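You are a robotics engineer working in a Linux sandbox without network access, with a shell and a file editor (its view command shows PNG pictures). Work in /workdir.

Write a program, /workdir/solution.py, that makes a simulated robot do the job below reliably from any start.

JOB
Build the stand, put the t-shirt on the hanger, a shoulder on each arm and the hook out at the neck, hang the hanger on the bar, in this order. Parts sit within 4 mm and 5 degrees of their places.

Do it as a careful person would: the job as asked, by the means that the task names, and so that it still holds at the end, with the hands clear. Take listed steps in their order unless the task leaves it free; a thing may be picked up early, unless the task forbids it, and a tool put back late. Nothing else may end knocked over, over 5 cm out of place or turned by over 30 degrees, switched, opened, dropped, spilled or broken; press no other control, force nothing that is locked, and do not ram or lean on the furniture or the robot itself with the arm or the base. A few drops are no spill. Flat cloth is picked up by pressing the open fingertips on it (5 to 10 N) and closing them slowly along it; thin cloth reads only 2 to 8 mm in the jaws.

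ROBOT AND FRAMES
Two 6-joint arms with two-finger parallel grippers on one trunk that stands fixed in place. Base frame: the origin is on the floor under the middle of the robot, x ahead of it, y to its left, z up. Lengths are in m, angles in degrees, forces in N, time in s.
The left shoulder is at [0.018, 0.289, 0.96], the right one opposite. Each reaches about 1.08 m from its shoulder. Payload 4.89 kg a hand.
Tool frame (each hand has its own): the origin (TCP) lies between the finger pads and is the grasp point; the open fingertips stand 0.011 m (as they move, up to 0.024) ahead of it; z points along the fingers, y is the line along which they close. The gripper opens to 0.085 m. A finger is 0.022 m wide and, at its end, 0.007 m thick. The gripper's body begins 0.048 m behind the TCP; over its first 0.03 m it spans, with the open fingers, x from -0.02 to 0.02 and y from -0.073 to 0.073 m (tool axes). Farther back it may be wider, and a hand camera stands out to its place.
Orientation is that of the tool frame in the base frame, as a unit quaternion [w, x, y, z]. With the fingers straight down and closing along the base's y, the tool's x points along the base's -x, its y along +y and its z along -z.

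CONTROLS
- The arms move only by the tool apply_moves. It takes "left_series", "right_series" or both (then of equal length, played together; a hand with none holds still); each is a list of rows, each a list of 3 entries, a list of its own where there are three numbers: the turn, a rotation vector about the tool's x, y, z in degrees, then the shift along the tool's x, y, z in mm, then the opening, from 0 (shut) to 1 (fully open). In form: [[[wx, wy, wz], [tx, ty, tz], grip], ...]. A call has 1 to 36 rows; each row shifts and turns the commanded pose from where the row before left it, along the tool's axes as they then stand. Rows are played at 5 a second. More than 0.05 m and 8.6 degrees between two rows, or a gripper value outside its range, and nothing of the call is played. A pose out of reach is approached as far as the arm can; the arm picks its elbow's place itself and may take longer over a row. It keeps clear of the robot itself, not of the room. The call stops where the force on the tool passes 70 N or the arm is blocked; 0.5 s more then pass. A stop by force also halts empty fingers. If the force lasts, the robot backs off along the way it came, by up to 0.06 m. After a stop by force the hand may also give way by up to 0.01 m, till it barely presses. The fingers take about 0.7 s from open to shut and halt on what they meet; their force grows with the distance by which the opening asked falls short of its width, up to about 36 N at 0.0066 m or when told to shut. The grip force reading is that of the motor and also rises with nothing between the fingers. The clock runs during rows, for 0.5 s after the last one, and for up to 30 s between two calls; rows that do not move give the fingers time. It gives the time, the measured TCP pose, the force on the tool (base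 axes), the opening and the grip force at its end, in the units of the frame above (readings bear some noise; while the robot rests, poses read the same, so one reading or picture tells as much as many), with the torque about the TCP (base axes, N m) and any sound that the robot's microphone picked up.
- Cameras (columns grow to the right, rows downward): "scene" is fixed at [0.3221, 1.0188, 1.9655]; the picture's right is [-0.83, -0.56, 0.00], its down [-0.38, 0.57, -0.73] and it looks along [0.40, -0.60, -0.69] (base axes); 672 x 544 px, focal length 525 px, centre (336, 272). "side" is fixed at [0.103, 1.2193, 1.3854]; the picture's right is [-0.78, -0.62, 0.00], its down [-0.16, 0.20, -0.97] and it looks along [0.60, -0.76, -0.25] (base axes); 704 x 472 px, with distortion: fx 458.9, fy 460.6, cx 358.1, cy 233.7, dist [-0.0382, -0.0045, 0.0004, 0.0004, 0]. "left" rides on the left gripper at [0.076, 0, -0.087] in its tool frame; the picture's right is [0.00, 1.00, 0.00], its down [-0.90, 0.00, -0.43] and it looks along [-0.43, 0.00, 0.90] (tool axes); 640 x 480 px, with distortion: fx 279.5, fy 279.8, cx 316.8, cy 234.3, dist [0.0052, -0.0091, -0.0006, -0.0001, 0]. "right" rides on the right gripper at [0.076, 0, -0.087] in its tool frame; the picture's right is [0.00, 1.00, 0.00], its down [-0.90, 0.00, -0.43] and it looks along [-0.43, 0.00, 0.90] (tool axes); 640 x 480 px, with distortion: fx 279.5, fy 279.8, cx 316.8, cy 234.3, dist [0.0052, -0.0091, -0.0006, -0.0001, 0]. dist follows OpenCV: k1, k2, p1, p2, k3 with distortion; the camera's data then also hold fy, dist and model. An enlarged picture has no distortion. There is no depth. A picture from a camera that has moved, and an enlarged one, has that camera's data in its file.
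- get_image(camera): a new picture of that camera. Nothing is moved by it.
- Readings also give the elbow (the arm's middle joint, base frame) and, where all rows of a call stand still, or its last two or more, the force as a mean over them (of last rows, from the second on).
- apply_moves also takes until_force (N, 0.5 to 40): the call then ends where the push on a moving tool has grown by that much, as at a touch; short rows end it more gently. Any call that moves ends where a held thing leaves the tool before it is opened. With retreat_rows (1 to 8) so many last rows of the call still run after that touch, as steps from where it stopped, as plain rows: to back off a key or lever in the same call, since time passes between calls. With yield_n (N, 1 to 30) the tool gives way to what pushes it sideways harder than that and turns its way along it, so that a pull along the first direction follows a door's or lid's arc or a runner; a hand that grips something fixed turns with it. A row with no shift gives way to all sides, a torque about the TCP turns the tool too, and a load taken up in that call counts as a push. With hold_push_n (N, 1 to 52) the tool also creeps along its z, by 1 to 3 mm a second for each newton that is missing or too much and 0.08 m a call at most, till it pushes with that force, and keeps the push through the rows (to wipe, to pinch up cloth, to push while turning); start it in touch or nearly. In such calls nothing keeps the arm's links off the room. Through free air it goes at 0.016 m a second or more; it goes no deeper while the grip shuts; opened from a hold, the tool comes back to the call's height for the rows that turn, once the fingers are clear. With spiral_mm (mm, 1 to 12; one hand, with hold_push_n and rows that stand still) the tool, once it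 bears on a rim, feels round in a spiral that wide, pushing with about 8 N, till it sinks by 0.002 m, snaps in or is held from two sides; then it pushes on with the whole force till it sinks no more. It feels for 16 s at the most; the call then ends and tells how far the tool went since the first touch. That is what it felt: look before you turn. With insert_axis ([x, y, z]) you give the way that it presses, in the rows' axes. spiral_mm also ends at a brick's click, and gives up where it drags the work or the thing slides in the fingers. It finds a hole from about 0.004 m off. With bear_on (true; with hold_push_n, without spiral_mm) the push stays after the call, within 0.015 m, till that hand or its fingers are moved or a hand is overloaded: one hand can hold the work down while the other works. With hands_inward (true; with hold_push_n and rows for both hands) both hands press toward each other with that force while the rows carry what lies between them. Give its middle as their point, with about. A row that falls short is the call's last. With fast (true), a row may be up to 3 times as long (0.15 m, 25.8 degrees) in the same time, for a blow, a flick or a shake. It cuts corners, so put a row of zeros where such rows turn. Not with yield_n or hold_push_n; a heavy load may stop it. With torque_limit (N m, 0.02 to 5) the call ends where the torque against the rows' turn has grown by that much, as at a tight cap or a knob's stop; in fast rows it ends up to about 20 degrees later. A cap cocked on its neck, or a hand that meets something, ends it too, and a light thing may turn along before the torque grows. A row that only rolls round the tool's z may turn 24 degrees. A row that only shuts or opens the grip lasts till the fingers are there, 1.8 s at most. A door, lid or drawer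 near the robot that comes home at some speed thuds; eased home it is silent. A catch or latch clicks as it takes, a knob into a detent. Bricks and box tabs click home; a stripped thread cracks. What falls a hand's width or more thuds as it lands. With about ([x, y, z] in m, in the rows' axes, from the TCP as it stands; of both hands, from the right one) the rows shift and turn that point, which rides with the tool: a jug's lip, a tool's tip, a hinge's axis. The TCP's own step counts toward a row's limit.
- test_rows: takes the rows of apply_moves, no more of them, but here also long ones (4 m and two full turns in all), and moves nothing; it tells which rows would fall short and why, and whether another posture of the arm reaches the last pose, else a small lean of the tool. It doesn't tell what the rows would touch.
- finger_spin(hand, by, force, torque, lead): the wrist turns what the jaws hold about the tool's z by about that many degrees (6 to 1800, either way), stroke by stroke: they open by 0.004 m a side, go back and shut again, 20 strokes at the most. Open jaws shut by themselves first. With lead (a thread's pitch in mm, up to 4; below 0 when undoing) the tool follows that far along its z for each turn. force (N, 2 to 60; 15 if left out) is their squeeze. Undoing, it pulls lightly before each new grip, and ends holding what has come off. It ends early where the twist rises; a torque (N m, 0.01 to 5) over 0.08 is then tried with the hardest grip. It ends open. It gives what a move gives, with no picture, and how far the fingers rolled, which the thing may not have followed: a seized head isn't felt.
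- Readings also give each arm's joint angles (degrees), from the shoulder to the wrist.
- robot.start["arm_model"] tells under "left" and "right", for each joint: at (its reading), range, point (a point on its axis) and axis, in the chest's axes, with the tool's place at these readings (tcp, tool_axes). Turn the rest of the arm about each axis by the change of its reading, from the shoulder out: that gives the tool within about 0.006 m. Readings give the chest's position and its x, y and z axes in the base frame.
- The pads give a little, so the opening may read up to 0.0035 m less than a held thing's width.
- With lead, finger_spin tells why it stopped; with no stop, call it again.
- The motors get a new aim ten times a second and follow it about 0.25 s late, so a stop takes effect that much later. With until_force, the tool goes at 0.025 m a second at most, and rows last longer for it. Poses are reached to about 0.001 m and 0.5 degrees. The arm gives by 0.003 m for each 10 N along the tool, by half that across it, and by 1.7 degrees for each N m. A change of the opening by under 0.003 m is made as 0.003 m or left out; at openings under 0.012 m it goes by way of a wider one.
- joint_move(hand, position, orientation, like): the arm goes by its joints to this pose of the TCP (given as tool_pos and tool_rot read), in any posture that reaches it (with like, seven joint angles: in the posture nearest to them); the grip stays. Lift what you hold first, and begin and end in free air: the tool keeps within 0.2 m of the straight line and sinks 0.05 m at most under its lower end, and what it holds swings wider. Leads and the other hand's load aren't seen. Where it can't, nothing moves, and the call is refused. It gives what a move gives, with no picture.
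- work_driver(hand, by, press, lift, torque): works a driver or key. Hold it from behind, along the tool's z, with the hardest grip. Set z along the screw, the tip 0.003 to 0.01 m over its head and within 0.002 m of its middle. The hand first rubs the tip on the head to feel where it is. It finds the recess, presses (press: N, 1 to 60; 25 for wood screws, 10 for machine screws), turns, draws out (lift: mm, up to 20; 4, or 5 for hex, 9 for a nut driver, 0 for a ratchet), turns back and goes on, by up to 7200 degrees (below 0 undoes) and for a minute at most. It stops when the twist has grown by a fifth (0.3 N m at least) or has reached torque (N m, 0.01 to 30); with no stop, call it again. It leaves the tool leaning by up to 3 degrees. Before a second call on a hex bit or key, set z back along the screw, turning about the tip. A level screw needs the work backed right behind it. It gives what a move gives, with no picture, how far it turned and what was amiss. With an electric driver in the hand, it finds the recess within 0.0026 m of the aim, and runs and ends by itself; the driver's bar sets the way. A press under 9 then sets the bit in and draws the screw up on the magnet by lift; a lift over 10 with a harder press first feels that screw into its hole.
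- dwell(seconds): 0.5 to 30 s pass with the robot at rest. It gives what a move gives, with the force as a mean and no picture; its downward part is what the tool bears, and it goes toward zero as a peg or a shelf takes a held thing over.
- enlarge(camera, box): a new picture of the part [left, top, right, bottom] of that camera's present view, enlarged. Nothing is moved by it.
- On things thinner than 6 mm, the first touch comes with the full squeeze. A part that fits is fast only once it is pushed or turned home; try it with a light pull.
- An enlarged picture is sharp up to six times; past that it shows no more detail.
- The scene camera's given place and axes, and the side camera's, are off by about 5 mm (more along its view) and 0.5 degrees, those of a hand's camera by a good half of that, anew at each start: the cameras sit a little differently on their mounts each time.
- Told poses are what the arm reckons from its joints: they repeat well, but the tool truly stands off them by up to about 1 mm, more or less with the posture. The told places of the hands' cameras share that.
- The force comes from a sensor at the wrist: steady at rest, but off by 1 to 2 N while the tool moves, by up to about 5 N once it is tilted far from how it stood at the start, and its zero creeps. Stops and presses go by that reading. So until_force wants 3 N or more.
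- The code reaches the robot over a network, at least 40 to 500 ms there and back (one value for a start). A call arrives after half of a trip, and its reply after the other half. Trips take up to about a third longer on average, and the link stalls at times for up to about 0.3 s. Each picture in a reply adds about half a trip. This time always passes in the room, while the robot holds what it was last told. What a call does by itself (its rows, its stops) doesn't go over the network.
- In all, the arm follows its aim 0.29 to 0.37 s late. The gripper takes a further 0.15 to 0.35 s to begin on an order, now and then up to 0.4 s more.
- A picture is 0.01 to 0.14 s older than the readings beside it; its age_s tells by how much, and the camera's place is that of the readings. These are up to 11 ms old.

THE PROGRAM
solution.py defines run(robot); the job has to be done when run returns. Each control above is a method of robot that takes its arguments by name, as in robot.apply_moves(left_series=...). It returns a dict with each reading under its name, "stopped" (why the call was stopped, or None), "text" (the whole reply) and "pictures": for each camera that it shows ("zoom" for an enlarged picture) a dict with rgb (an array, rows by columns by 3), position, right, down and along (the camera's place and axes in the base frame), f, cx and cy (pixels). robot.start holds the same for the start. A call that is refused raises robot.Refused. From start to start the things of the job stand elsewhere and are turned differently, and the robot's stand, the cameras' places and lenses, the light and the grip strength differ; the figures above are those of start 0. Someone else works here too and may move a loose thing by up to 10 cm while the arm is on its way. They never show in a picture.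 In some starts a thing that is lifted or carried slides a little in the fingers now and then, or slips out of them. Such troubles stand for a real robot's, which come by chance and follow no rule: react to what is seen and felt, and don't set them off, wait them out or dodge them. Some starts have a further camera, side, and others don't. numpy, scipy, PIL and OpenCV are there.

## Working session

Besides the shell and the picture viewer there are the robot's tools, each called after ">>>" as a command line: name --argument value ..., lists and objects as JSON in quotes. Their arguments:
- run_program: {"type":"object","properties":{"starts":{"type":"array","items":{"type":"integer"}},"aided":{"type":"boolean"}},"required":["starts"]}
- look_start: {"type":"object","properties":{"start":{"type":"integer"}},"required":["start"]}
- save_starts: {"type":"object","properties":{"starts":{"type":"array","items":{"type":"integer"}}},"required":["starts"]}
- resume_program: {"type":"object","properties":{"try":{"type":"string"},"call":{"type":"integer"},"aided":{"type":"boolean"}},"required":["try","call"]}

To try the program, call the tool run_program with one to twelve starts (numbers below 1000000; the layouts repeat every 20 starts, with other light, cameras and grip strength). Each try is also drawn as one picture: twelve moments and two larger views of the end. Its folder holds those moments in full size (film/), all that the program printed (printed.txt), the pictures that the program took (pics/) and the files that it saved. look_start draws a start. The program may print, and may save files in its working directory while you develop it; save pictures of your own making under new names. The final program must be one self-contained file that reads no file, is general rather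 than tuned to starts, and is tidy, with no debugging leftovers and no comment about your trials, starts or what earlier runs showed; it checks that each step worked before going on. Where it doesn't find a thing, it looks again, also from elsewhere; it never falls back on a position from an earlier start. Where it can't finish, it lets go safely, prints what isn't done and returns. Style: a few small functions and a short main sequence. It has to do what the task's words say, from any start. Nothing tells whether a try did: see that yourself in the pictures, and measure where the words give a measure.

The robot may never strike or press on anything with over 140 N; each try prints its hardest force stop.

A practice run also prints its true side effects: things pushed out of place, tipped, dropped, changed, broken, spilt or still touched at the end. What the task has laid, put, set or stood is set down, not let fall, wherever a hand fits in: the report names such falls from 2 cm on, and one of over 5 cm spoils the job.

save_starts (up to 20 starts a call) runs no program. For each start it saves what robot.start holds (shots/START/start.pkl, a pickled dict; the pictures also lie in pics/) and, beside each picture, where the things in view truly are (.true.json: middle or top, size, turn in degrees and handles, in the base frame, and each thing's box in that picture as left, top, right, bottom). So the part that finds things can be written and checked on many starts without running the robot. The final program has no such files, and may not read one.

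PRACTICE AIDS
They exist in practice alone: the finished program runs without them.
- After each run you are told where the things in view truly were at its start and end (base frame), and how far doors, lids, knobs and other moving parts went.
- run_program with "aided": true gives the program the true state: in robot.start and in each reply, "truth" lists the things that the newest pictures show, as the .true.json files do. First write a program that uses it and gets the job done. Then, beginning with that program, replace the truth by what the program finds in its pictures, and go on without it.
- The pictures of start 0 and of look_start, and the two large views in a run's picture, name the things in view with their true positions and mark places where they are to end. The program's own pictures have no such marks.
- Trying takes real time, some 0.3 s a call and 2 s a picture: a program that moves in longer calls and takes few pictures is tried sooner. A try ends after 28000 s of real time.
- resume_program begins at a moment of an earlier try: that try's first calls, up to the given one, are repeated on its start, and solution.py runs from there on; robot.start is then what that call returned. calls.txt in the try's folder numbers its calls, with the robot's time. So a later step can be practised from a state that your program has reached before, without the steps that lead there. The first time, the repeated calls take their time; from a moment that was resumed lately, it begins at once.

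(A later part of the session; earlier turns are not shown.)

```bash
cd /workdir && cat src/c_cam.py src/d_plan.py src/e_parts.py
```

```text
# ---------------------------------------------------------------- cameras

LENS = np.array([0.076, 0.0, -0.087])


def axes_of(pic):
    return np.array([pic['right'], pic['down'], pic['along']], float)


def lens_of(pic):
    K = np.array([[pic['f'], 0, pic['cx']], [0, pic.get('fy', pic['f']), pic['cy']], [0, 0, 1.0]])
    return K, np.array(pic.get('dist', np.zeros(5)), float)


def project(pic, points):
    """Pixel coordinates (pixel centres at whole numbers) of points in the base frame."""
    c = (np.asarray(points, float) - pic['position']) @ axes_of(pic).T
    K, (k1, k2, p1, p2, k3) = lens_of(pic)
    depth = np.maximum(c[..., 2], 1e-4)
    x, y = c[..., 0] / depth, c[..., 1] / depth
    r2 = np.minimum(x * x + y * y, 3.0)
    gain = 1 + r2 * (k1 + r2 * (k2 + r2 * k3))
    u = x * gain + 2 * p1 * x * y + p2 * (r2 + 2 * x * x)
    v = y * gain + p1 * (r2 + 2 * y * y) + 2 * p2 * x * y
    return np.stack([K[0, 0] * u + K[0, 2], K[1, 1] * v + K[1, 2]], -1) - 0.5


def rays(pic, pixels):
    pixels = np.asarray(pixels, float)
    flat = cv2.undistortPoints(pixels.reshape(-1, 1, 2) + 0.5, *lens_of(pic)).reshape(-1, 2)
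    d = np.column_stack([flat, np.ones(len(flat))]) @ axes_of(pic)
    return (d / np.linalg.norm(d, axis=1, keepdims=True)).reshape(pixels.shape[:-1] + (3,))


def on_level(pic, pixels, z):
    d = rays(pic, pixels)
    return pic['position'] + d * ((z - pic['position'][2]) / d[..., 2:])


def camera_at(rig, hand, T):
    R = T[:3, :3]
    return dict(rig.robot.start['pictures'][hand], position=T[:3, 3] + R @ LENS, right=R @ Y,
                down=R @ [-0.903, 0, -0.43], along=R @ [-0.43, 0, 0.903])


def in_view(pic, point):
    """Whether a hand camera shows a point, and not behind the gripper's body."""
    u, v = project(pic, point)
    return bool(25 < u < 615 and 25 < v < 350)


def zoom_on(rig, camera, point, size):
    """Enlarged picture of a field `size` metres wide round a point."""
    pic = camera_at(rig, camera, rig.pose(camera)) if camera in HANDS else rig.robot.start['pictures'][camera]
    full = np.array(pic['rgb'].shape[1::-1])
    half = full / 2 * np.clip(size * pic['f'] / np.linalg.norm(point - pic['position']) / full[0], 1 / 6, 1)
    middle = np.clip(project(pic, point), half, full - half)
    return rig.picture(camera, np.round(np.r_[middle - half, middle + half]))


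def sighting(target, distance, yaw, lean, roll=0, off=5):
    """Tool pose whose camera sees a target along a heading and lean, `off` degrees aside of the fingers' line."""
    R = tool(target, yaw, lean, roll)[:3, :3]
    return frame(target - distance * R[:, 2] - R @ turn(Y, off) @ LENS, R @ turn(Y, off))


def clear_of(pic, balls):
    """1 where none of the balls covers the picture."""
    mask = np.ones(pic['rgb'].shape[:2], np.float32)
    for ball in balls:
        towards = ball[:3] - pic['position']
        if towards @ pic['along'] > ball[3]:
            rim = project(pic, ball[:3] + (ball[3] + 0.003) * spokes(towards, 12))
            cv2.fillConvexPoly(mask, np.clip(rim, -9999, 9999).astype(np.int32), 0)
    return mask


# ---------------------------------------------------------------- keeping clear

TABLE = 0.72
ARM_BALLS = ((0, 1, 7, 0.06), (1, 2, 2, 0.065), (2, 3, 8, 0.045), (3, 4, 3, 0.078), (4, 5, 3, 0.055))
HAND_BALLS = np.array([[0, 0, -0.19, 0.045], [0, 0, -0.145, 0.045], [0, 0, -0.105, 0.04], [0.081, 0, -0.098, 0.033],
                       [0.05, 0, -0.125, 0.03], [0, 0, -0.068, 0.022], [0, 0.036, -0.07, 0.024], [0, -0.036, -0.07, 0.024],
                       [0, 0.058, -0.068, 0.016], [0, -0.058, -0.068, 0.016], [-0.034, 0, -0.098, 0.027]])
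TRUNK = np.array([[0, y, z, 0.17] for y in (-0.2, 0, 0.2) for z in (0.75, 0.9)])
NOTHING = np.zeros((0, 4))


def chain(a, b, radius, count=None):
    """Balls (x, y, z, radius) along a line."""
    count = count or int(np.linalg.norm(np.subtract(b, a)) / 0.015) + 2
    return np.column_stack([np.linspace(a, b, count), np.full(count, radius)])


def carried(T, balls):
    return np.column_stack([balls[:, :3] @ T[:3, :3].T + T[:3, 3], balls[:, 3]])


def finger_balls(gap):
    return np.array([[0, s * (gap / 2 + y), z, r] for s in (1, -1)
                     for y, z, r in ((0.003, 0.008, 0.011), (0.005, -0.012, 0.012), (0.015, -0.038, 0.016))])


def arm_balls(hand, q, gap, load):
    T, p = links(hand, q)
    own = carried(T, np.vstack([HAND_BALLS, finger_balls(gap), load]))
    return np.vstack([chain(p[a], p[b], r, n) for a, b, n, r in ARM_BALLS] + [own])


def distances(balls, others):
    """For each ball, the free distance to the nearest of the others."""
    if not len(others):
        return np.ones(len(balls))
    return (cdist(balls[:, :3], others[:, :3]) - others[:, 3]).min(1) - balls[:, 3]


def load_of(rig, hand):
    return rig.held[hand].balls() if rig.held[hand] else NOTHING


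def outward(hand, point):
    """The heading from a shoulder to a point."""
    return yaw_of(point - SHOULDER * [1, SIDE[hand], 1])


class Room:
    """What one arm has to keep clear of: the table, the things on it and the other arm."""

    def __init__(self, rig, hand, gap=None, load=None, beside=None, without=()):
        other = OTHER[hand]
        self.hand = hand
        self.gap = rig.gap(hand) if gap is None else gap
        self.load = load_of(rig, hand) if load is None else load
        self.things = np.vstack([NOTHING] + [balls for name, balls in rig.fixed.items() if name not in without]
                                + [part.balls() for part in rig.loose if part not in without])
        self.arm = arm_balls(other, rig.joints(other), rig.gap(other), load_of(rig, other)) if beside is None else beside

    def clearances(self, q):
        balls = arm_balls(self.hand, q, self.gap, self.load)
        return np.array([balls[:, 2] - balls[:, 3] - TABLE, distances(balls, self.things), distances(balls, self.arm),
                         np.r_[np.ones(12), distances(balls[12:], TRUNK)]])

    def ease(self, *poses):
        """1 where all poses are reached with room to spare, below 0 where one is not reached or collides."""
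        worst = 1.0
        for T in poses:
            q = joints_for(self.hand, T)
            worst = min(worst, slack(q) / 15)
            if worst < 0:
                break
            worst = min(worst, (self.clearances(q).min(1) / [0.003, 0.005, 0.008, 0.03]).min())
        return worst


def route(room, start, goal):
    """Joint angles along a free way between two postures."""
    need = np.minimum(np.array([[0.11], [0.035], [0.05], [0.04]]), np.minimum(room.clearances(start), room.clearances(goal)))
    need -= np.clip(need / 4, 0.002, 0.01)
    least = min(slack(start), slack(goal), 1) - 1

    def between(a, b):
        return np.linspace(a, b, int(np.abs(b - a).max() / 1.5) + 2)[1:]

    def free(a, b):
        way = between(a, b)
        return all(slack(q) > least and (room.clearances(q) > need).all() for q in np.vstack([way[::-6], way]))

    random = np.random.default_rng(0)
    low, high = LIMITS[:, 0] + 5, LIMITS[:, 1] - 5
    low[2], low[4], high[4] = 15, 25, 155
    trees = [[start]], [[goal]]
    for attempt in range(1500):
        mine, theirs = trees[attempt % 2], trees[1 - attempt % 2]
        branch = mine[random.integers(len(mine)) if attempt > 200 else 0]
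        if attempt:
            via = branch[-1] + random.uniform(0, 0.7) * (theirs[0][0] - branch[-1])
            via = np.clip(via + random.normal(size=6) * min(4 + attempt / 6, 25), low, high)
            if not free(branch[-1], via):
                continue
            branch = branch + [via]
            mine.append(branch)
        for meeting in sorted(theirs, key=lambda b: np.abs(b[-1] - branch[-1]).sum())[:2]:
            if free(branch[-1], meeting[-1]):
                corners = (branch + meeting[::-1])[::-1 if attempt % 2 else 1]
                return np.vstack([between(a, b) for a, b in zip(corners, corners[1:])])
    raise Failed(f'the {room.hand} arm has no free way')


def travel(rig, hand, goal, opening=None, rest=0):
    """Brings a hand to a pose by a way that keeps clear of everything known."""
    end = joints_for(hand, goal)
    room = Room(rig, hand, gap=None if opening is None else max(rig.gap(hand), opening * SPAN))
    if slack(end) < -8 or room.clearances(end)[:3].min() < -0.03:
        raise Failed(f'the {hand} hand cannot reach {goal[:3, 3].round(2)}')
    poses = [links(hand, q)[0] for q in route(room, joints_for(hand, rig.pose(hand)), end)]
    path = [rig.pose(hand)]
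    for T, following in zip(poses, poses[1:]):
        if steps_between(path[-1], following, 0.049, 8.5) > 1:
            path.append(T)
    stop = rig.go(hand, path[1:] + [goal], step=0.049, swing=8.5, rest=rest, grips=None if opening is None else {hand: opening})
    if stop or np.linalg.norm(rig.pose(hand)[:3, 3] - goal[:3, 3]) > 0.01:
        raise Failed(f'the {hand} hand did not get there: {stop}')


def park(rig, hand):
    home = tool([0.5, 0.5 * SIDE[hand], 1.12], 0, 20)
    if rig.held[hand] and rig.held[hand].kind == 'bar':
        home = frame([0.62, 0.45 * SIDE[hand], 1.3], rig.pose(hand)[:3, :3])
    if np.linalg.norm(rig.pose(hand)[:3, 3] - home[:3, 3]) > 0.02:
        travel(rig, hand, home)


# ---------------------------------------------------------------- the parts

def rod(a, b, radius):
    """A cylinder; plain numbers stand for heights on the part's own axis."""
    return (a * Z if np.isscalar(a) else np.array(a, float)), (b * Z if np.isscalar(b) else np.array(b, float)), radius


def lying(radius, tilt=90):
    return frame([0, 0, radius], turn(Y, tilt))


# The hanger's wire as (x, z) from the middle of its stem; the hook opens toward x.
HANGER_ARM = [(0, -0.011), (0.048, -0.037), (0.17, -0.087), (0.18, -0.094), (0.183, -0.104), (0.179, -0.115), (0.168, -0.1215)]
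HANGER_HOOK = [(0, -0.011), (0, 0.01), (-0.022, 0.042), (-0.0235, 0.054), (-0.018, 0.067), (-0.007, 0.074), (0.005, 0.074),
               (0.016, 0.068), (0.022, 0.056), (0.022, 0.046)]
HANGER_LINES = [[(x, -0.1215) for x in (-0.168, -0.056, 0.056, 0.168)], HANGER_ARM, [(-x, z) for x, z in HANGER_ARM], HANGER_HOOK]

# A part's own frame has its origin in the face that goes on first and z up, as it sits in the stand.
SOLIDS = {
    'tube': [rod(0, 0.335, 0.008)],
    'joiner': [rod(0, 0.076, 0.0125)],
    'hook': [rod(0, 0.014, 0.0135), rod([0.013, 0, 0.004], [0.047, 0, 0.004], 0.0038),
             rod([0.047, 0, 0.004], [0.06, 0, 0.02], 0.0038)],
    'head': [rod(0, 0.043, 0.0125), rod(0.043, 0.072, 0.004)],
    'bar': [rod([-0.186, 0, 0.008], [0.186, 0, 0.008], 0.008), rod([-0.2, 0, 0], [-0.2, 0, 0.016], 0.0135),
            rod([0.2, 0, 0], [0.2, 0, 0.016], 0.0135)],
    'knob': [rod(0, 0.015, 0.0104), rod(0.015, 0.024, 0.0119), rod(0.024, 0.028, 0.0095), rod(0.028, 0.0312, 0.0052)],
    'hanger': [rod([a[0], 0, a[1]], [b[0], 0, b[1]], 0.0025) for line in HANGER_LINES for a, b in zip(line, line[1:])],
}
# The edges by which a held part's first end is seen.
ENDS = {
    'tube': [rod(0.045, 0, 0.008)],
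    'joiner': [rod(0.035, 0, 0.0125)],
    'hook': [rod(0.014, 0, 0.0135), rod(0, 0.014, 0.0135)],
    'head': [rod(0.042, 0, 0.0125), rod(0.0001, 0, 0.0085)],
    'bar': [rod(0.016, 0, 0.0135), rod(0, 0.016, 0.0135)],
    'knob': [rod(0.008, 0, 0.0104), rod(0.0001, 0, 0.004)],
}
RESTS = {
    'tube': [lying(0.008)],
    'bar': [np.eye(4)],
    'joiner': [np.eye(4), lying(0.0125)],
    'hook': [frame([0, 0, 0], turn(Y, 2)), frame([0, 0, 0.0135], turn(X, 90)), frame([0, 0, 0.0135], turn(X, -90)),
             frame([0, 0, 0.018], turn(Y, -8) @ turn(X, 180))],
    'head': [np.eye(4), lying(0.0125)],
    'knob': [lying(0.0104, 85), np.eye(4)],
}
KINDS = {'black': ['joiner'], 'white': ['head'], 'pink': ['hook', 'knob'], 'purple': ['hook', 'knob']}


def placed(T, points):
    return np.asarray(points) @ T[:3, :3].T + T[:3, 3]


def spokes(axis, count):
    u = unit(np.cross(axis, X if abs(unit(axis)[0]) < 0.9 else Y))
    angles = np.linspace(0, 2 * np.pi, count, endpoint=False)[:, None]
    return np.cos(angles) * u + np.sin(angles) * np.cross(unit(axis), u)


def middle_of(kind, T):
    a, b, _ = SOLIDS[kind][0]
    return placed(T, (a + b) / 2)


class Part:
    """A part with its pose: in the base frame where it lies, in the tool frame while it is held."""

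    def __init__(self, kind, pose, score=1.0):
        self.kind, self.pose, self.score = kind, pose, score
        self.middle = middle_of(kind, pose)

    def balls(self):
        return carried(self.pose, np.vstack([chain(a, b, r) for a, b, r in SOLIDS[self.kind]]))
```

```bash
cd /workdir && cat src/f_see.py src/g_find.py
```

```text
# ---------------------------------------------------------------- reading pictures

WOOD = np.array([1.0, 0.637, 0.44], np.float32)
JOINER_TOP = [rod(0.075, 0.076, 0.0125)]  # seen from above, a joiner's wall mirrors the table


def balanced(pic):
    """The picture with the light's colour and strength taken out, judged by the table's wood."""
    rgb = cv2.GaussianBlur(pic['rgb'].astype(np.float32), (0, 0), 0.7)
    some = rgb[::4, ::4].reshape(-1, 3)
    some = some[(some[:, 0] > 1.35 * some[:, 1]) & (some[:, 1] > 1.25 * some[:, 2]) & (some[:, 0] > 40)]
    return rgb * WOOD / (np.median(some, 0) if len(some) > 200 else 130 * WOOD)


def colours(rgb):
    r, g, b = np.moveaxis(rgb, -1, 0)
    grey, purple = (g > 0.86 * r) & (b > 0.86 * g), (g < 0.86 * r) & (b > 0.96 * g)
    cloth = purple & (g < 0.68 * r) & (r < 0.95)
    black = (r < 0.42) & ~cloth | (r < 0.6) & grey
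    return {'table': (b < 0.96 * g) & (g < 0.86 * r) & ~black, 'black': black, 'grey': grey & (g > 0.4),
            'white': grey & (g > 0.72), 'pink': purple & ~cloth & (r > 0.7), 'cloth': cloth, 'purple': purple,
            'rack': (g > 0.76 * r) & (g < 0.86 * r) & (b < 0.77 * g) & (r > 0.8)}


def sample(image, pixels):
    flat = pixels.reshape(-1, 2).astype(np.float32)
    flat = np.resize(flat, (-(-len(flat) // 1000), 1000, 2))
    values = cv2.remap(image, flat[..., 0], flat[..., 1], cv2.INTER_LINEAR)
    return values.reshape((-1,) + image.shape[2:])[:pixels.size // 2].reshape(pixels.shape[:-1] + image.shape[2:])


class TopView:
    """Pictures redrawn as a map of a level plane: for each colour, the share of them that show it."""

    def __init__(self, pics, centre, half, pixel):
        self.pixel, self.eye = pixel, pics[0]['position']
        self.corner = np.array(centre) - [half[0], half[1], 0]
        grid = self.point(np.stack(np.meshgrid(np.arange(2 * half[1] / pixel), np.arange(2 * half[0] / pixel)), -1))
        self.seen, sums = 0, {}
        for pic in pics:
            pixels = project(pic, grid)
            clear = sample(pic['clear'], pixels) > 0.99
            self.seen = self.seen + clear
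            for name, mask in colours(sample(balanced(pic), pixels)).items():
                sums[name] = sums.get(name, 0) + (mask & clear)
        self.share = {name: (s / np.maximum(self.seen, 1)).astype(np.float32) for name, s in sums.items()}

    def point(self, pixels):
        return self.corner + self.pixel * (np.asarray(pixels)[..., 1:] * X + np.asarray(pixels)[..., :1] * Y)

    def pixels(self, points):
        """Where the first picture's camera sees points on the map."""
        rays_ = points - self.eye
        hits = self.eye + rays_ * (self.corner[2] - self.eye[2]) / rays_[..., 2:]
        return (hits - self.corner)[..., 1::-1] / self.pixel

    def figure(self, colour, strokes, yaws):
        """For each place, the best match of a flat figure of strokes (from, to, width) and its yaw."""
        reach = int(max(np.linalg.norm(end) for s in strokes for end in s[:2]) / self.pixel + 0.04 / self.pixel)
        best, best_yaw = np.zeros((2,) + self.seen.shape)
        for yaw in yaws:
            inner, gap, outer = np.zeros((3, 2 * reach + 1, 2 * reach + 1), np.float32)
            for a, b, width in strokes:
                ends = np.round((np.array([a, b]) @ turn(Z, yaw)[1::-1, :2].T / self.pixel + reach) * 16).astype(int).tolist()
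                for canvas, more in ((inner, 0), (gap, 0.012), (outer, 0.028)):
                    cv2.line(canvas, *ends, 1, max(1, round((width + more) / self.pixel)), shift=4)
            kernel = inner / inner.sum() - (outer - gap) / (outer - gap).sum()
            score = cv2.filter2D(self.share[colour], -1, kernel, borderType=cv2.BORDER_CONSTANT)
            best_yaw[score > best] = yaw
            best = np.maximum(best, score)
        return best, best_yaw

    def peak(self, scores, yaws):
        _, top, _, at = cv2.minMaxLoc(scores)
        return top, frame(self.point(at), turn(Z, yaws[at[::-1]]))

    def strip(self, colour, T, length, width):
        """A colour's share on a millimetre grid along the x axis of T."""
        grid = np.stack(np.meshgrid(np.arange(-width / 2, width / 2 + 5e-4, 0.001), np.arange(-length / 2, length / 2 + 5e-4, 0.001), 0), -1)
        return sample(self.share[colour], (placed(T, grid[:, :, 0, [1, 0, 2]]) - self.corner)[..., 1::-1] / self.pixel)


def rod_along(view, T, scale):
    """(misfit in mm, kind, pose of its middle) of the tube or bar that best matches what lies along the x axis of T."""
    grey, black, table = (view.strip(colour, T, 0.6, 0.028) for colour in ('grey', 'black', 'table'))
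    eye = black.sum(1) > 16
    steel = (ndimage.uniform_filter1d(grey.sum(1), 7) > 5) & ~eye
    along, matches = np.arange(-300, 301), []
    for kind, half, beyond in (('tube', 167, ~steel & (table.sum(1) > 14)), ('bar', 187, eye)):
        body, ends = abs(along) * scale < half, abs(abs(along) * scale - half - 13) < 12
        misfit = np.convolve(~steel * 1, body, 'same') + np.convolve(~beyond * 1, ends, 'same')
        least = misfit[200:401].min()
        matches.append((least, kind, np.flatnonzero(misfit[200:401] <= least + 3).mean() - 100))
    misfit, kind, middle = min(matches)
    weights = steel & (abs(along - middle) < 160) & (grey.sum(1) < 23)
    slope, side = np.polyfit(along - middle, grey @ np.arange(-14, 15) / (grey.sum(1) + 1e-3), 1, w=weights + 1e-3)
    return misfit, kind, T @ frame([middle / 1000, side / 1000, 0], turn(Z, np.degrees(slope)))


def rods(view):
    """The tubes and the bar that a map at the rack's height shows."""
    scores, yaws = view.figure('grey', [((-0.16, 0), (0.16, 0), 0.008)], range(-90, 90, 2))
    places = view.point(np.stack(np.meshgrid(*map(np.arange, scores.shape[::-1])), -1))
    found = []
    while (peak := view.peak(scores, yaws))[0] > 0.72:
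        T = peak[1]
        local = np.abs((places - T[:3, 3]) @ T[:3, :3])
        scores[(local[..., 0] < 0.3) & (local[..., 1] < 0.025)] = 0
        on_rack = view.strip('rack', T, 0.3, 0.05).mean() >= 0.01
        scale = 1 if on_rack else (view.eye[2] - TABLE - 0.008) / (view.eye[2] - T[2, 3])
        misfit, kind, T = rod_along(view, T, scale)
        T[:3, 3] = view.eye + scale * (T[:3, 3] - view.eye)
        if misfit < 40:
            found.append(Part(kind, T @ (frame(-0.1675 * X, turn(Y, 90)) if kind == 'tube' else frame(-0.008 * Z)), 1 - misfit / 100))
    return found


def matched(view, blob, corner, solids, T):
    """Shifts a part until its outline has the blob's centre; returns their overlap and the pose."""
    rings = [np.vstack([end + r * spokes(b - a, 14) for end in (a, b)]) for a, b, r in solids]
    middle = (solids[0][0] + solids[0][1]) / 2
    centre = np.array(ndimage.center_of_mass(blob))[::-1]
    T = shifted(T, (view.point(centre + corner) - view.point(view.pixels(placed(T, middle)))) * [1, 1, 0])
    for _ in range(3):
        drawn = np.zeros(blob.shape, np.uint8)
        for ring in rings:
            cv2.fillConvexPoly(drawn, cv2.convexHull(np.round((view.pixels(placed(T, ring)) - corner) * 16).astype(np.int32)), 1, shift=4)
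        m = cv2.moments(drawn)
        if not m['m00']:
            return 0.0, T
        off = (centre - [m['m10'] / m['m00'], m['m01'] / m['m00']]) * view.pixel
        T = shifted(T, np.r_[off[::-1], 0] * (view.eye[2] - placed(T, middle)[2]) / (view.eye[2] - view.corner[2]))
    return (blob & (drawn > 0)).sum() / (blob | (drawn > 0)).sum(), T


def distinct(parts):
    kept = []
    for part in sorted(parts, key=lambda p: -p.score):
        if all(np.linalg.norm(part.middle - other.middle) > 0.03 for other in kept):
            kept.append(part)
    return kept


def small_parts(view):
    """The small parts that a one-picture map shows."""
    found = []
    for colour, kinds in KINDS.items():
        grain = np.ones((max(2, round(0.002 / view.pixel)) | 1,) * 2, np.uint8)
        mask = cv2.morphologyEx(view.share[colour], cv2.MORPH_CLOSE, grain) > 0
        labels, _ = ndimage.label(mask)
        for k, box in enumerate(ndimage.find_objects(labels), 1):
            box = tuple(slice(max(s.start - int(0.015 / view.pixel), 0), s.stop + int(0.015 / view.pixel)) for s in box)
            blob = ndimage.binary_fill_holes(labels[box] == k)
            rim = ndimage.binary_dilation(blob, iterations=int(0.005 / view.pixel)) & ~blob
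            if not 3e-4 < blob.sum() * view.pixel ** 2 < 4e-3 or view.seen[box][rim].mean() < 0.95 or view.share['table'][box][rim].mean() < 0.4:
                continue
            if colour == 'purple' and view.share['pink'][box][blob].mean() < 0.3:
                continue

            def attempt(kind, rest, yaw):
                T = frame(view.point([box[1].start, box[0].start]) * [1, 1, 0] + TABLE * Z, turn(Z, yaw)) @ rest
                shapes = [SOLIDS[kind]] + ([JOINER_TOP] if kind == 'joiner' and rest[2, 2] > 0.9 else [])
                return *max((matched(view, blob, [box[1].start, box[0].start], shape, T) for shape in shapes), key=lambda m: m[0]), kind, rest, yaw

            tries = [attempt(kind, rest, yaw) for kind in kinds for rest in RESTS[kind]
                     for yaw in range(0, 360, 20 if kind == 'hook' or rest[2, 2] < 0.9 else 360)]
            tries = sorted(tries, key=lambda t: -t[0])[:4]
            for step in (7, 3, 1):
                tries = [max([t] + [attempt(*t[2:4], t[4] + s) for s in (-step, step)], key=lambda t: t[0]) for t in tries]
            overlap, T, kind = max(tries, key=lambda t: t[0] + 0.03 * (t[3] is RESTS[t[2]][0]))[:3]
            if overlap > 0.62:
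                found.append(Part(kind, T, overlap))
    return distinct(found)


def outline(eye, T, rims):
    """Points on the edges that cylinders' sides and second ends show to a camera, and the edges' directions there."""
    points, directions = [], []
    for a, b, r in rims:
        a, b = placed(T, [a, b])
        axis, length = unit(b - a), np.linalg.norm(b - a)
        out = spokes(axis, 36)
        shown = ((out @ (eye - b) > 0) & (length > 0.001) | (axis @ (eye - b) > 0)) & (r > 0.003)
        line = np.linspace(a, b, min(int(length / 0.002), 10))
        side = r * unit(np.cross(axis, eye - a))
        points += [b + r * out[shown], line + side, line - side]
        directions += [np.cross(axis, out[shown]), np.tile(axis, (2 * len(line), 1))]
    return np.vstack(points), np.vstack(directions)


def edge_scores(pic, pixels, along, blur):
    """For rows of outline points, the share that lie on an edge of their own direction."""
    image = cv2.GaussianBlur(np.sqrt(pic['rgb'].astype(np.float32) + 4), (0, 0), blur)
    du, dv = (sample(cv2.Sobel(image, -1, *d) * blur / 8, pixels) for d in ((1, 0), (0, 1)))
    across, askew = (np.linalg.norm(du * a[:, None] + dv * b[:, None], axis=-1) for a, b in ((along[:, 1], -along[:, 0]), along.T))
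    edge = np.maximum(across - 1.5 * askew, 0)
    return (edge / (edge + 0.08)).mean(-1)


def lattice(counts, steps):
    return np.stack(np.meshgrid(*(np.arange(-n, n + 1) * s for n, s in zip(counts, steps)), indexing='ij'), -1)


def edge_fit(pic, T, solids, shifts, turns=(), trust=0.01):
    """Moves a model within +-shifts and +-turns (rotation vectors) till it lies on the picture's edges.

    Returns the share of its outline that found an edge, and the pose."""
    ranges = np.array([np.r_[s, 0, 0, 0] for s in shifts] + [np.r_[0, 0, 0, np.radians(t)] for t in turns])
    points, directions = outline(pic['position'], T, solids)
    along = project(pic, points + 0.001 * directions) - project(pic, points)
    along /= np.linalg.norm(along, axis=1, keepdims=True)

    def seen(tries):
        motions = tries.reshape(-1, len(ranges)) @ ranges
        return project(pic, (points - T[:3, 3]) @ Rotation.from_rotvec(-motions[:, 3:]).as_matrix() + T[:3, 3] + motions[:, None, :3])

    def rate(tries):
        away = (tries[..., :len(shifts)] ** 2).sum(-1)
        return edge_scores(pic, seen(tries), along, max(0.6 * step, 1.5)).reshape(away.shape) - trust * away / (away + 0.1)

    moves = seen(np.eye(len(ranges)) / 10) - project(pic, points)
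    spans = 10 * np.abs(moves[..., 0] * along[:, 1] - moves[..., 1] * along[:, 0]).max(1)
    spans = np.clip(spans, 0.1, 600)
    step = next(s for s in np.arange(3, 999, 0.5) if np.prod(2 * (spans // s) + 1) < 9000)
    tries = lattice(spans // step, step / spans)
    scores = rate(tries)
    peaks = scores == ndimage.maximum_filter(scores, 3)
    best = tries[peaks][np.argsort(-scores[peaks])[:8]]
    while step > 0.4:
        step *= 0.7
        tries = best[:, None] + lattice([1] * len(spans), np.minimum(step / spans, 0.5)).reshape(-1, len(spans))
        scores = rate(tries)
        best = tries[np.arange(len(best)), scores.argmax(1)]
    motion = best[scores.max(1).argmax()] @ ranges
    return scores.max(), frame(T[:3, 3] + motion[:3], Rotation.from_rotvec(motion[3:]).as_matrix() @ T[:3, :3])


# ---------------------------------------------------------------- finding things

SOCKET_TOP, RACK_HEIGHT, HANGER_HEIGHT = 0.782, 0.746, 0.7425
LONG = ('tube', 'bar')
BASE_FIGURE = [((-0.2, 0), (0.2, 0), 0.036), ((-0.2, -0.11), (-0.2, 0.11), 0.036), ((0.2, -0.11), (0.2, 0.11), 0.036)]
PAD_EDGE = np.array([(-10.5, 42.6, -25), (-10.5, 42.6, 9.5), (10.5, 42.6, 9.5), (10.5, 50, 9.5), (10.5, 50, -28), (10.5, 42.6, -28)]) / 1000
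OPEN_PADS = [rod(a, b, 0) for line in (PAD_EDGE, PAD_EDGE * [1, -1, 1]) for a, b in zip(line, line[1:])]


def look_at(rig, hand, target, size, views):
    """Goes to the first of the views (arguments of `sighting`) that is reached and unobstructed; takes a picture."""
    room = Room(rig, hand, gap=None if rig.held[hand] else SPAN)
    blockers = np.vstack([room.arm, room.things])

    def rate(T):
        if slack(q := joints_for(hand, T)) < 0:
            return 0
        eye = placed(T, LENS)
        sight = chain(eye, target + 0.06 * unit(eye - target), 0.003)
        return min(room.ease(T), room.clearances(q)[1:3].min() / 0.05, distances(sight, blockers).min() / 0.01)

    T = choose((sighting(target, *view) for view in views), rate, f'the {hand} camera has no view of {target.round(2)}')
    travel(rig, hand, T, None if rig.held[hand] else 1)
    return zoom_on(rig, hand, target, size)


def from_above(hand, target, distance):
    return [(distance, outward(hand, target) + yaw, lean, 0, off)
            for lean, off in ((0, 5), (12, 5), (25, 10), (38, 10), (50, 15)) for yaw in (0, 30, -30, 60, -60)]


def overview(rig, shift):
    pics = []
    park(rig, 'right')
    for hand in HANDS:
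        for y in (0.12, 0.42) * (not rig.held[hand]):
            travel(rig, hand, tool(np.array([0.66, SIDE[hand] * y, 1.1]) + shift), 1)
            pics.append(rig.picture(hand))
        park(rig, hand)
    return pics


def is_eye(part, others):
    """Whether what looks like a joiner is one of the bar's dark eyes."""
    eyes = [placed(other.pose, x * X) for other in others if other.kind == 'bar' for x in (-0.2, 0.2)]
    return part.kind == 'joiner' and any(np.linalg.norm((part.middle - eye)[:2]) < 0.06 for eye in eyes)


def raise_post(rig, hand, top):
    foot = rig.sockets[hand]
    rig.fixed[hand] = chain([*foot[:2], TABLE], [*foot[:2], top], 0.016 + 0.02 * (top - SOCKET_TOP))


def note_base(rig, view):
    score, T = view.peak(*view.figure('white', BASE_FIGURE, range(20, 162, 2)))
    if score < 0.45:
        raise Failed('the base is not in sight')
    rig.fixed['base'] = carried(T, np.vstack([chain([*a, -0.012], [*b, -0.012], 0.017) for a, b, _ in BASE_FIGURE]))
    for hand in HANDS:
        socket = placed(T, [0.2 * SIDE[hand], 0, SOCKET_TOP - T[2, 3]])
        if hand not in rig.sockets or np.linalg.norm(socket - rig.sockets[hand]) > 0.015:
            rig.sockets[hand] = socket
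        raise_post(rig, hand, rig.fixed[hand][-1, 2] if hand in rig.fixed else SOCKET_TOP)


def hangers(view):
    strokes = [((a[0], -a[2] - 0.03), (b[0], -b[2] - 0.03), 0.004) for a, b, _ in SOLIDS['hanger']]
    score, T = view.peak(*view.figure('pink', strokes, range(0, 360, 3)))
    return [Part('hanger', T @ frame(-0.03 * Y, turn(X, 90)), score)] if score > 0.12 else []


def survey(rig, attempt=0):
    """Looks over the table, from elsewhere at each attempt, and notes what lies where."""
    pics = overview(rig, ([0, 0, 0], [-0.08, -0.1, 0.03], [0.02, 0.1, -0.03])[attempt % 3])
    view = TopView(pics, [0.8, 0, 0.732], (0.45, 0.9), 0.003)
    note_base(rig, view)
    heap = view.point(9 * np.argwhere(ndimage.uniform_filter(view.share['purple'], 21)[::9, ::9] > 0.9)[:, ::-1])
    rig.fixed['shirt'] = np.column_stack([heap, np.full(len(heap), 0.04)])
    rig.sleeve = np.median(heap, 0) + [-0.08, 0.07, 0] if len(heap) else None
    small = [part for pic in pics for part in small_parts(TopView([pic], [*pic['position'][:2], 0.735] + 0.1 * X, (0.3, 0.36), 0.0012))]
    long = [part for pic in pics for part in rods(TopView([pic], [*pic['position'][:2], RACK_HEIGHT] + 0.2 * X, (0.45, 0.45), 0.003))]
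    rig.loose = distinct(long + [part for part in small if not is_eye(part, long)])
    rig.loose += hangers(TopView(pics, [0.9, 0, HANGER_HEIGHT], (0.4, 0.9), 0.003))
    behind = max([rig.sockets['right'][0] + 0.13] + [part.balls()[:, 0].max() for part in long])
    rig.fixed['sheet'] = np.vstack([chain([behind + x, -0.8, z], [behind + x, 0, z], 0.06, 17) for x, z in ((0.085, 0.77), (0.13, 0.86), (0.18, 0.95))])


def parts_round(rig, pic, spot, reach):
    found = []
    for part in small_parts(TopView([pic], [*spot[:2], 0.735], (reach, reach), reach / 200)):
        if part.kind == 'joiner' and part.pose[2, 2] > 0.9:
            score, pose = edge_fit(pic, part.pose, [rod(0.06, 0.076, 0.0125)], [0.012 * X, 0.012 * Y])
            part = Part('joiner', pose, score - 0.06)
        if part.score > 0.66 and not is_eye(part, rig.loose):
            found.append(part)
    return found


def inspect(rig, hand, part):
    """Looks at a loose part from close by and notes what lies there now; returns the parts of its kind."""
    spot = part.middle
    if part.kind in LONG:
        yaw = wrap(yaw_of(part.pose[:3, 2 if part.kind == 'tube' else 0]), 180)
        views = [(0.36, yaw, lean, roll, 12) for lean in (0, 10, 20, 30) for roll in (90, -90)]
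        found = rods(TopView([look_at(rig, hand, spot, 0.9, views)], [*spot[:2], RACK_HEIGHT], (0.33, 0.33), 0.002))
    else:
        across = sorted((wrap(yaw_of(part.pose[:3, 0]) + side - outward(hand, spot)) for side in (90, -90)), key=abs)
        views = [(0.22, outward(hand, spot) + yaw, 35, yaw, 5) for yaw in across if part.kind == 'hook']
        found = parts_round(rig, look_at(rig, hand, spot, 0.24, views + from_above(hand, spot, 0.22)), spot, 0.1)
        if all(p.kind != part.kind for p in found):
            found = parts_round(rig, rig.picture(hand), spot, 0.18)
    rig.loose = found + [p for p in rig.loose if p is not part and
                         all(np.linalg.norm(p.middle - q.middle) > (0.09 if p.kind in LONG and q.kind in LONG else 0.04) for q in found)]
    return [p for p in found if p.kind == part.kind]


def calibrate(rig, hand):
    """Finds how the hand's camera sits on its mount, from where it sees the open fingertips."""
    rig.jaws(hand, 1, 1)
    T = rig.pose(hand)
    _, seen = edge_fit(zoom_on(rig, hand, T[:3, 3], 0.16), T, OPEN_PADS, 0.011 * T[:3, :3].T, trust=0)
    rig.mounts[hand] += (T - seen)[:3, 3] @ T[:3, :3]


def crossing(pics, points):
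    """The point nearest to the lines of sight from each picture's camera through its point."""
    across = [np.eye(3) - np.outer(d, d) for d in (unit(p - pic['position']) for pic, p in zip(pics, points))]
    return np.linalg.solve(sum(across), sum(a @ p for a, p in zip(across, points)))


def locate(pics, T, solids, play, name):
    """Fits a round thing, within +-play of T, in one or two pictures; returns the pose on which they agree."""
    sights = [unit(T[:3, 3] - pic['position']) for pic in pics]
    first = edge_fit(pics[0], T, solids, np.diag(play), [5 * sights[0]], 0.12)[1]
    if len(pics) == 1:
        score, found = edge_fit(pics[0], first, solids, [*0.002 * spokes(sights[0], 4)[:2], 0.006 * sights[0]], [2 * sights[0]])
    else:
        ray = first[:3, 3] - pics[0]['position']
        ray /= np.linalg.norm(ray / play)
        T = frame(first[:3, 3] + ray * (ray / play @ ((T - first)[:3, 3] / play)), T[:3, :3])
        second = edge_fit(pics[1], T, solids, [1.2 * ray, 0.003 * unit(np.cross(*sights))], [5 * sights[1]], 0.12)[1]
        T = frame(crossing(pics, [first[:3, 3], second[:3, 3]]), T[:3, :3])
        scores, fine = zip(*(edge_fit(pic, T, solids, 0.004 * spokes(sight, 4)[:2], [5 * sight]) for pic, sight in zip(pics, sights)))
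        sideways = np.array([unit(np.cross(sight, T[:3, 2])) for sight in sights])
        lean = np.linalg.solve(sideways.T @ sideways + 0.6 * np.eye(3), sum(s * (s @ P[:3, 2]) for s, P in zip(sideways, fine)))
        score = min(scores)
        found = frame(crossing(pics, [P[:3, 3] for P in fine]), Rotation.from_rotvec(np.cross(T[:3, 2], lean)).as_matrix() @ T[:3, :3])
    if score < 0.42:
        raise Failed(f'the {name} is not seen where it should be')
    return found
```

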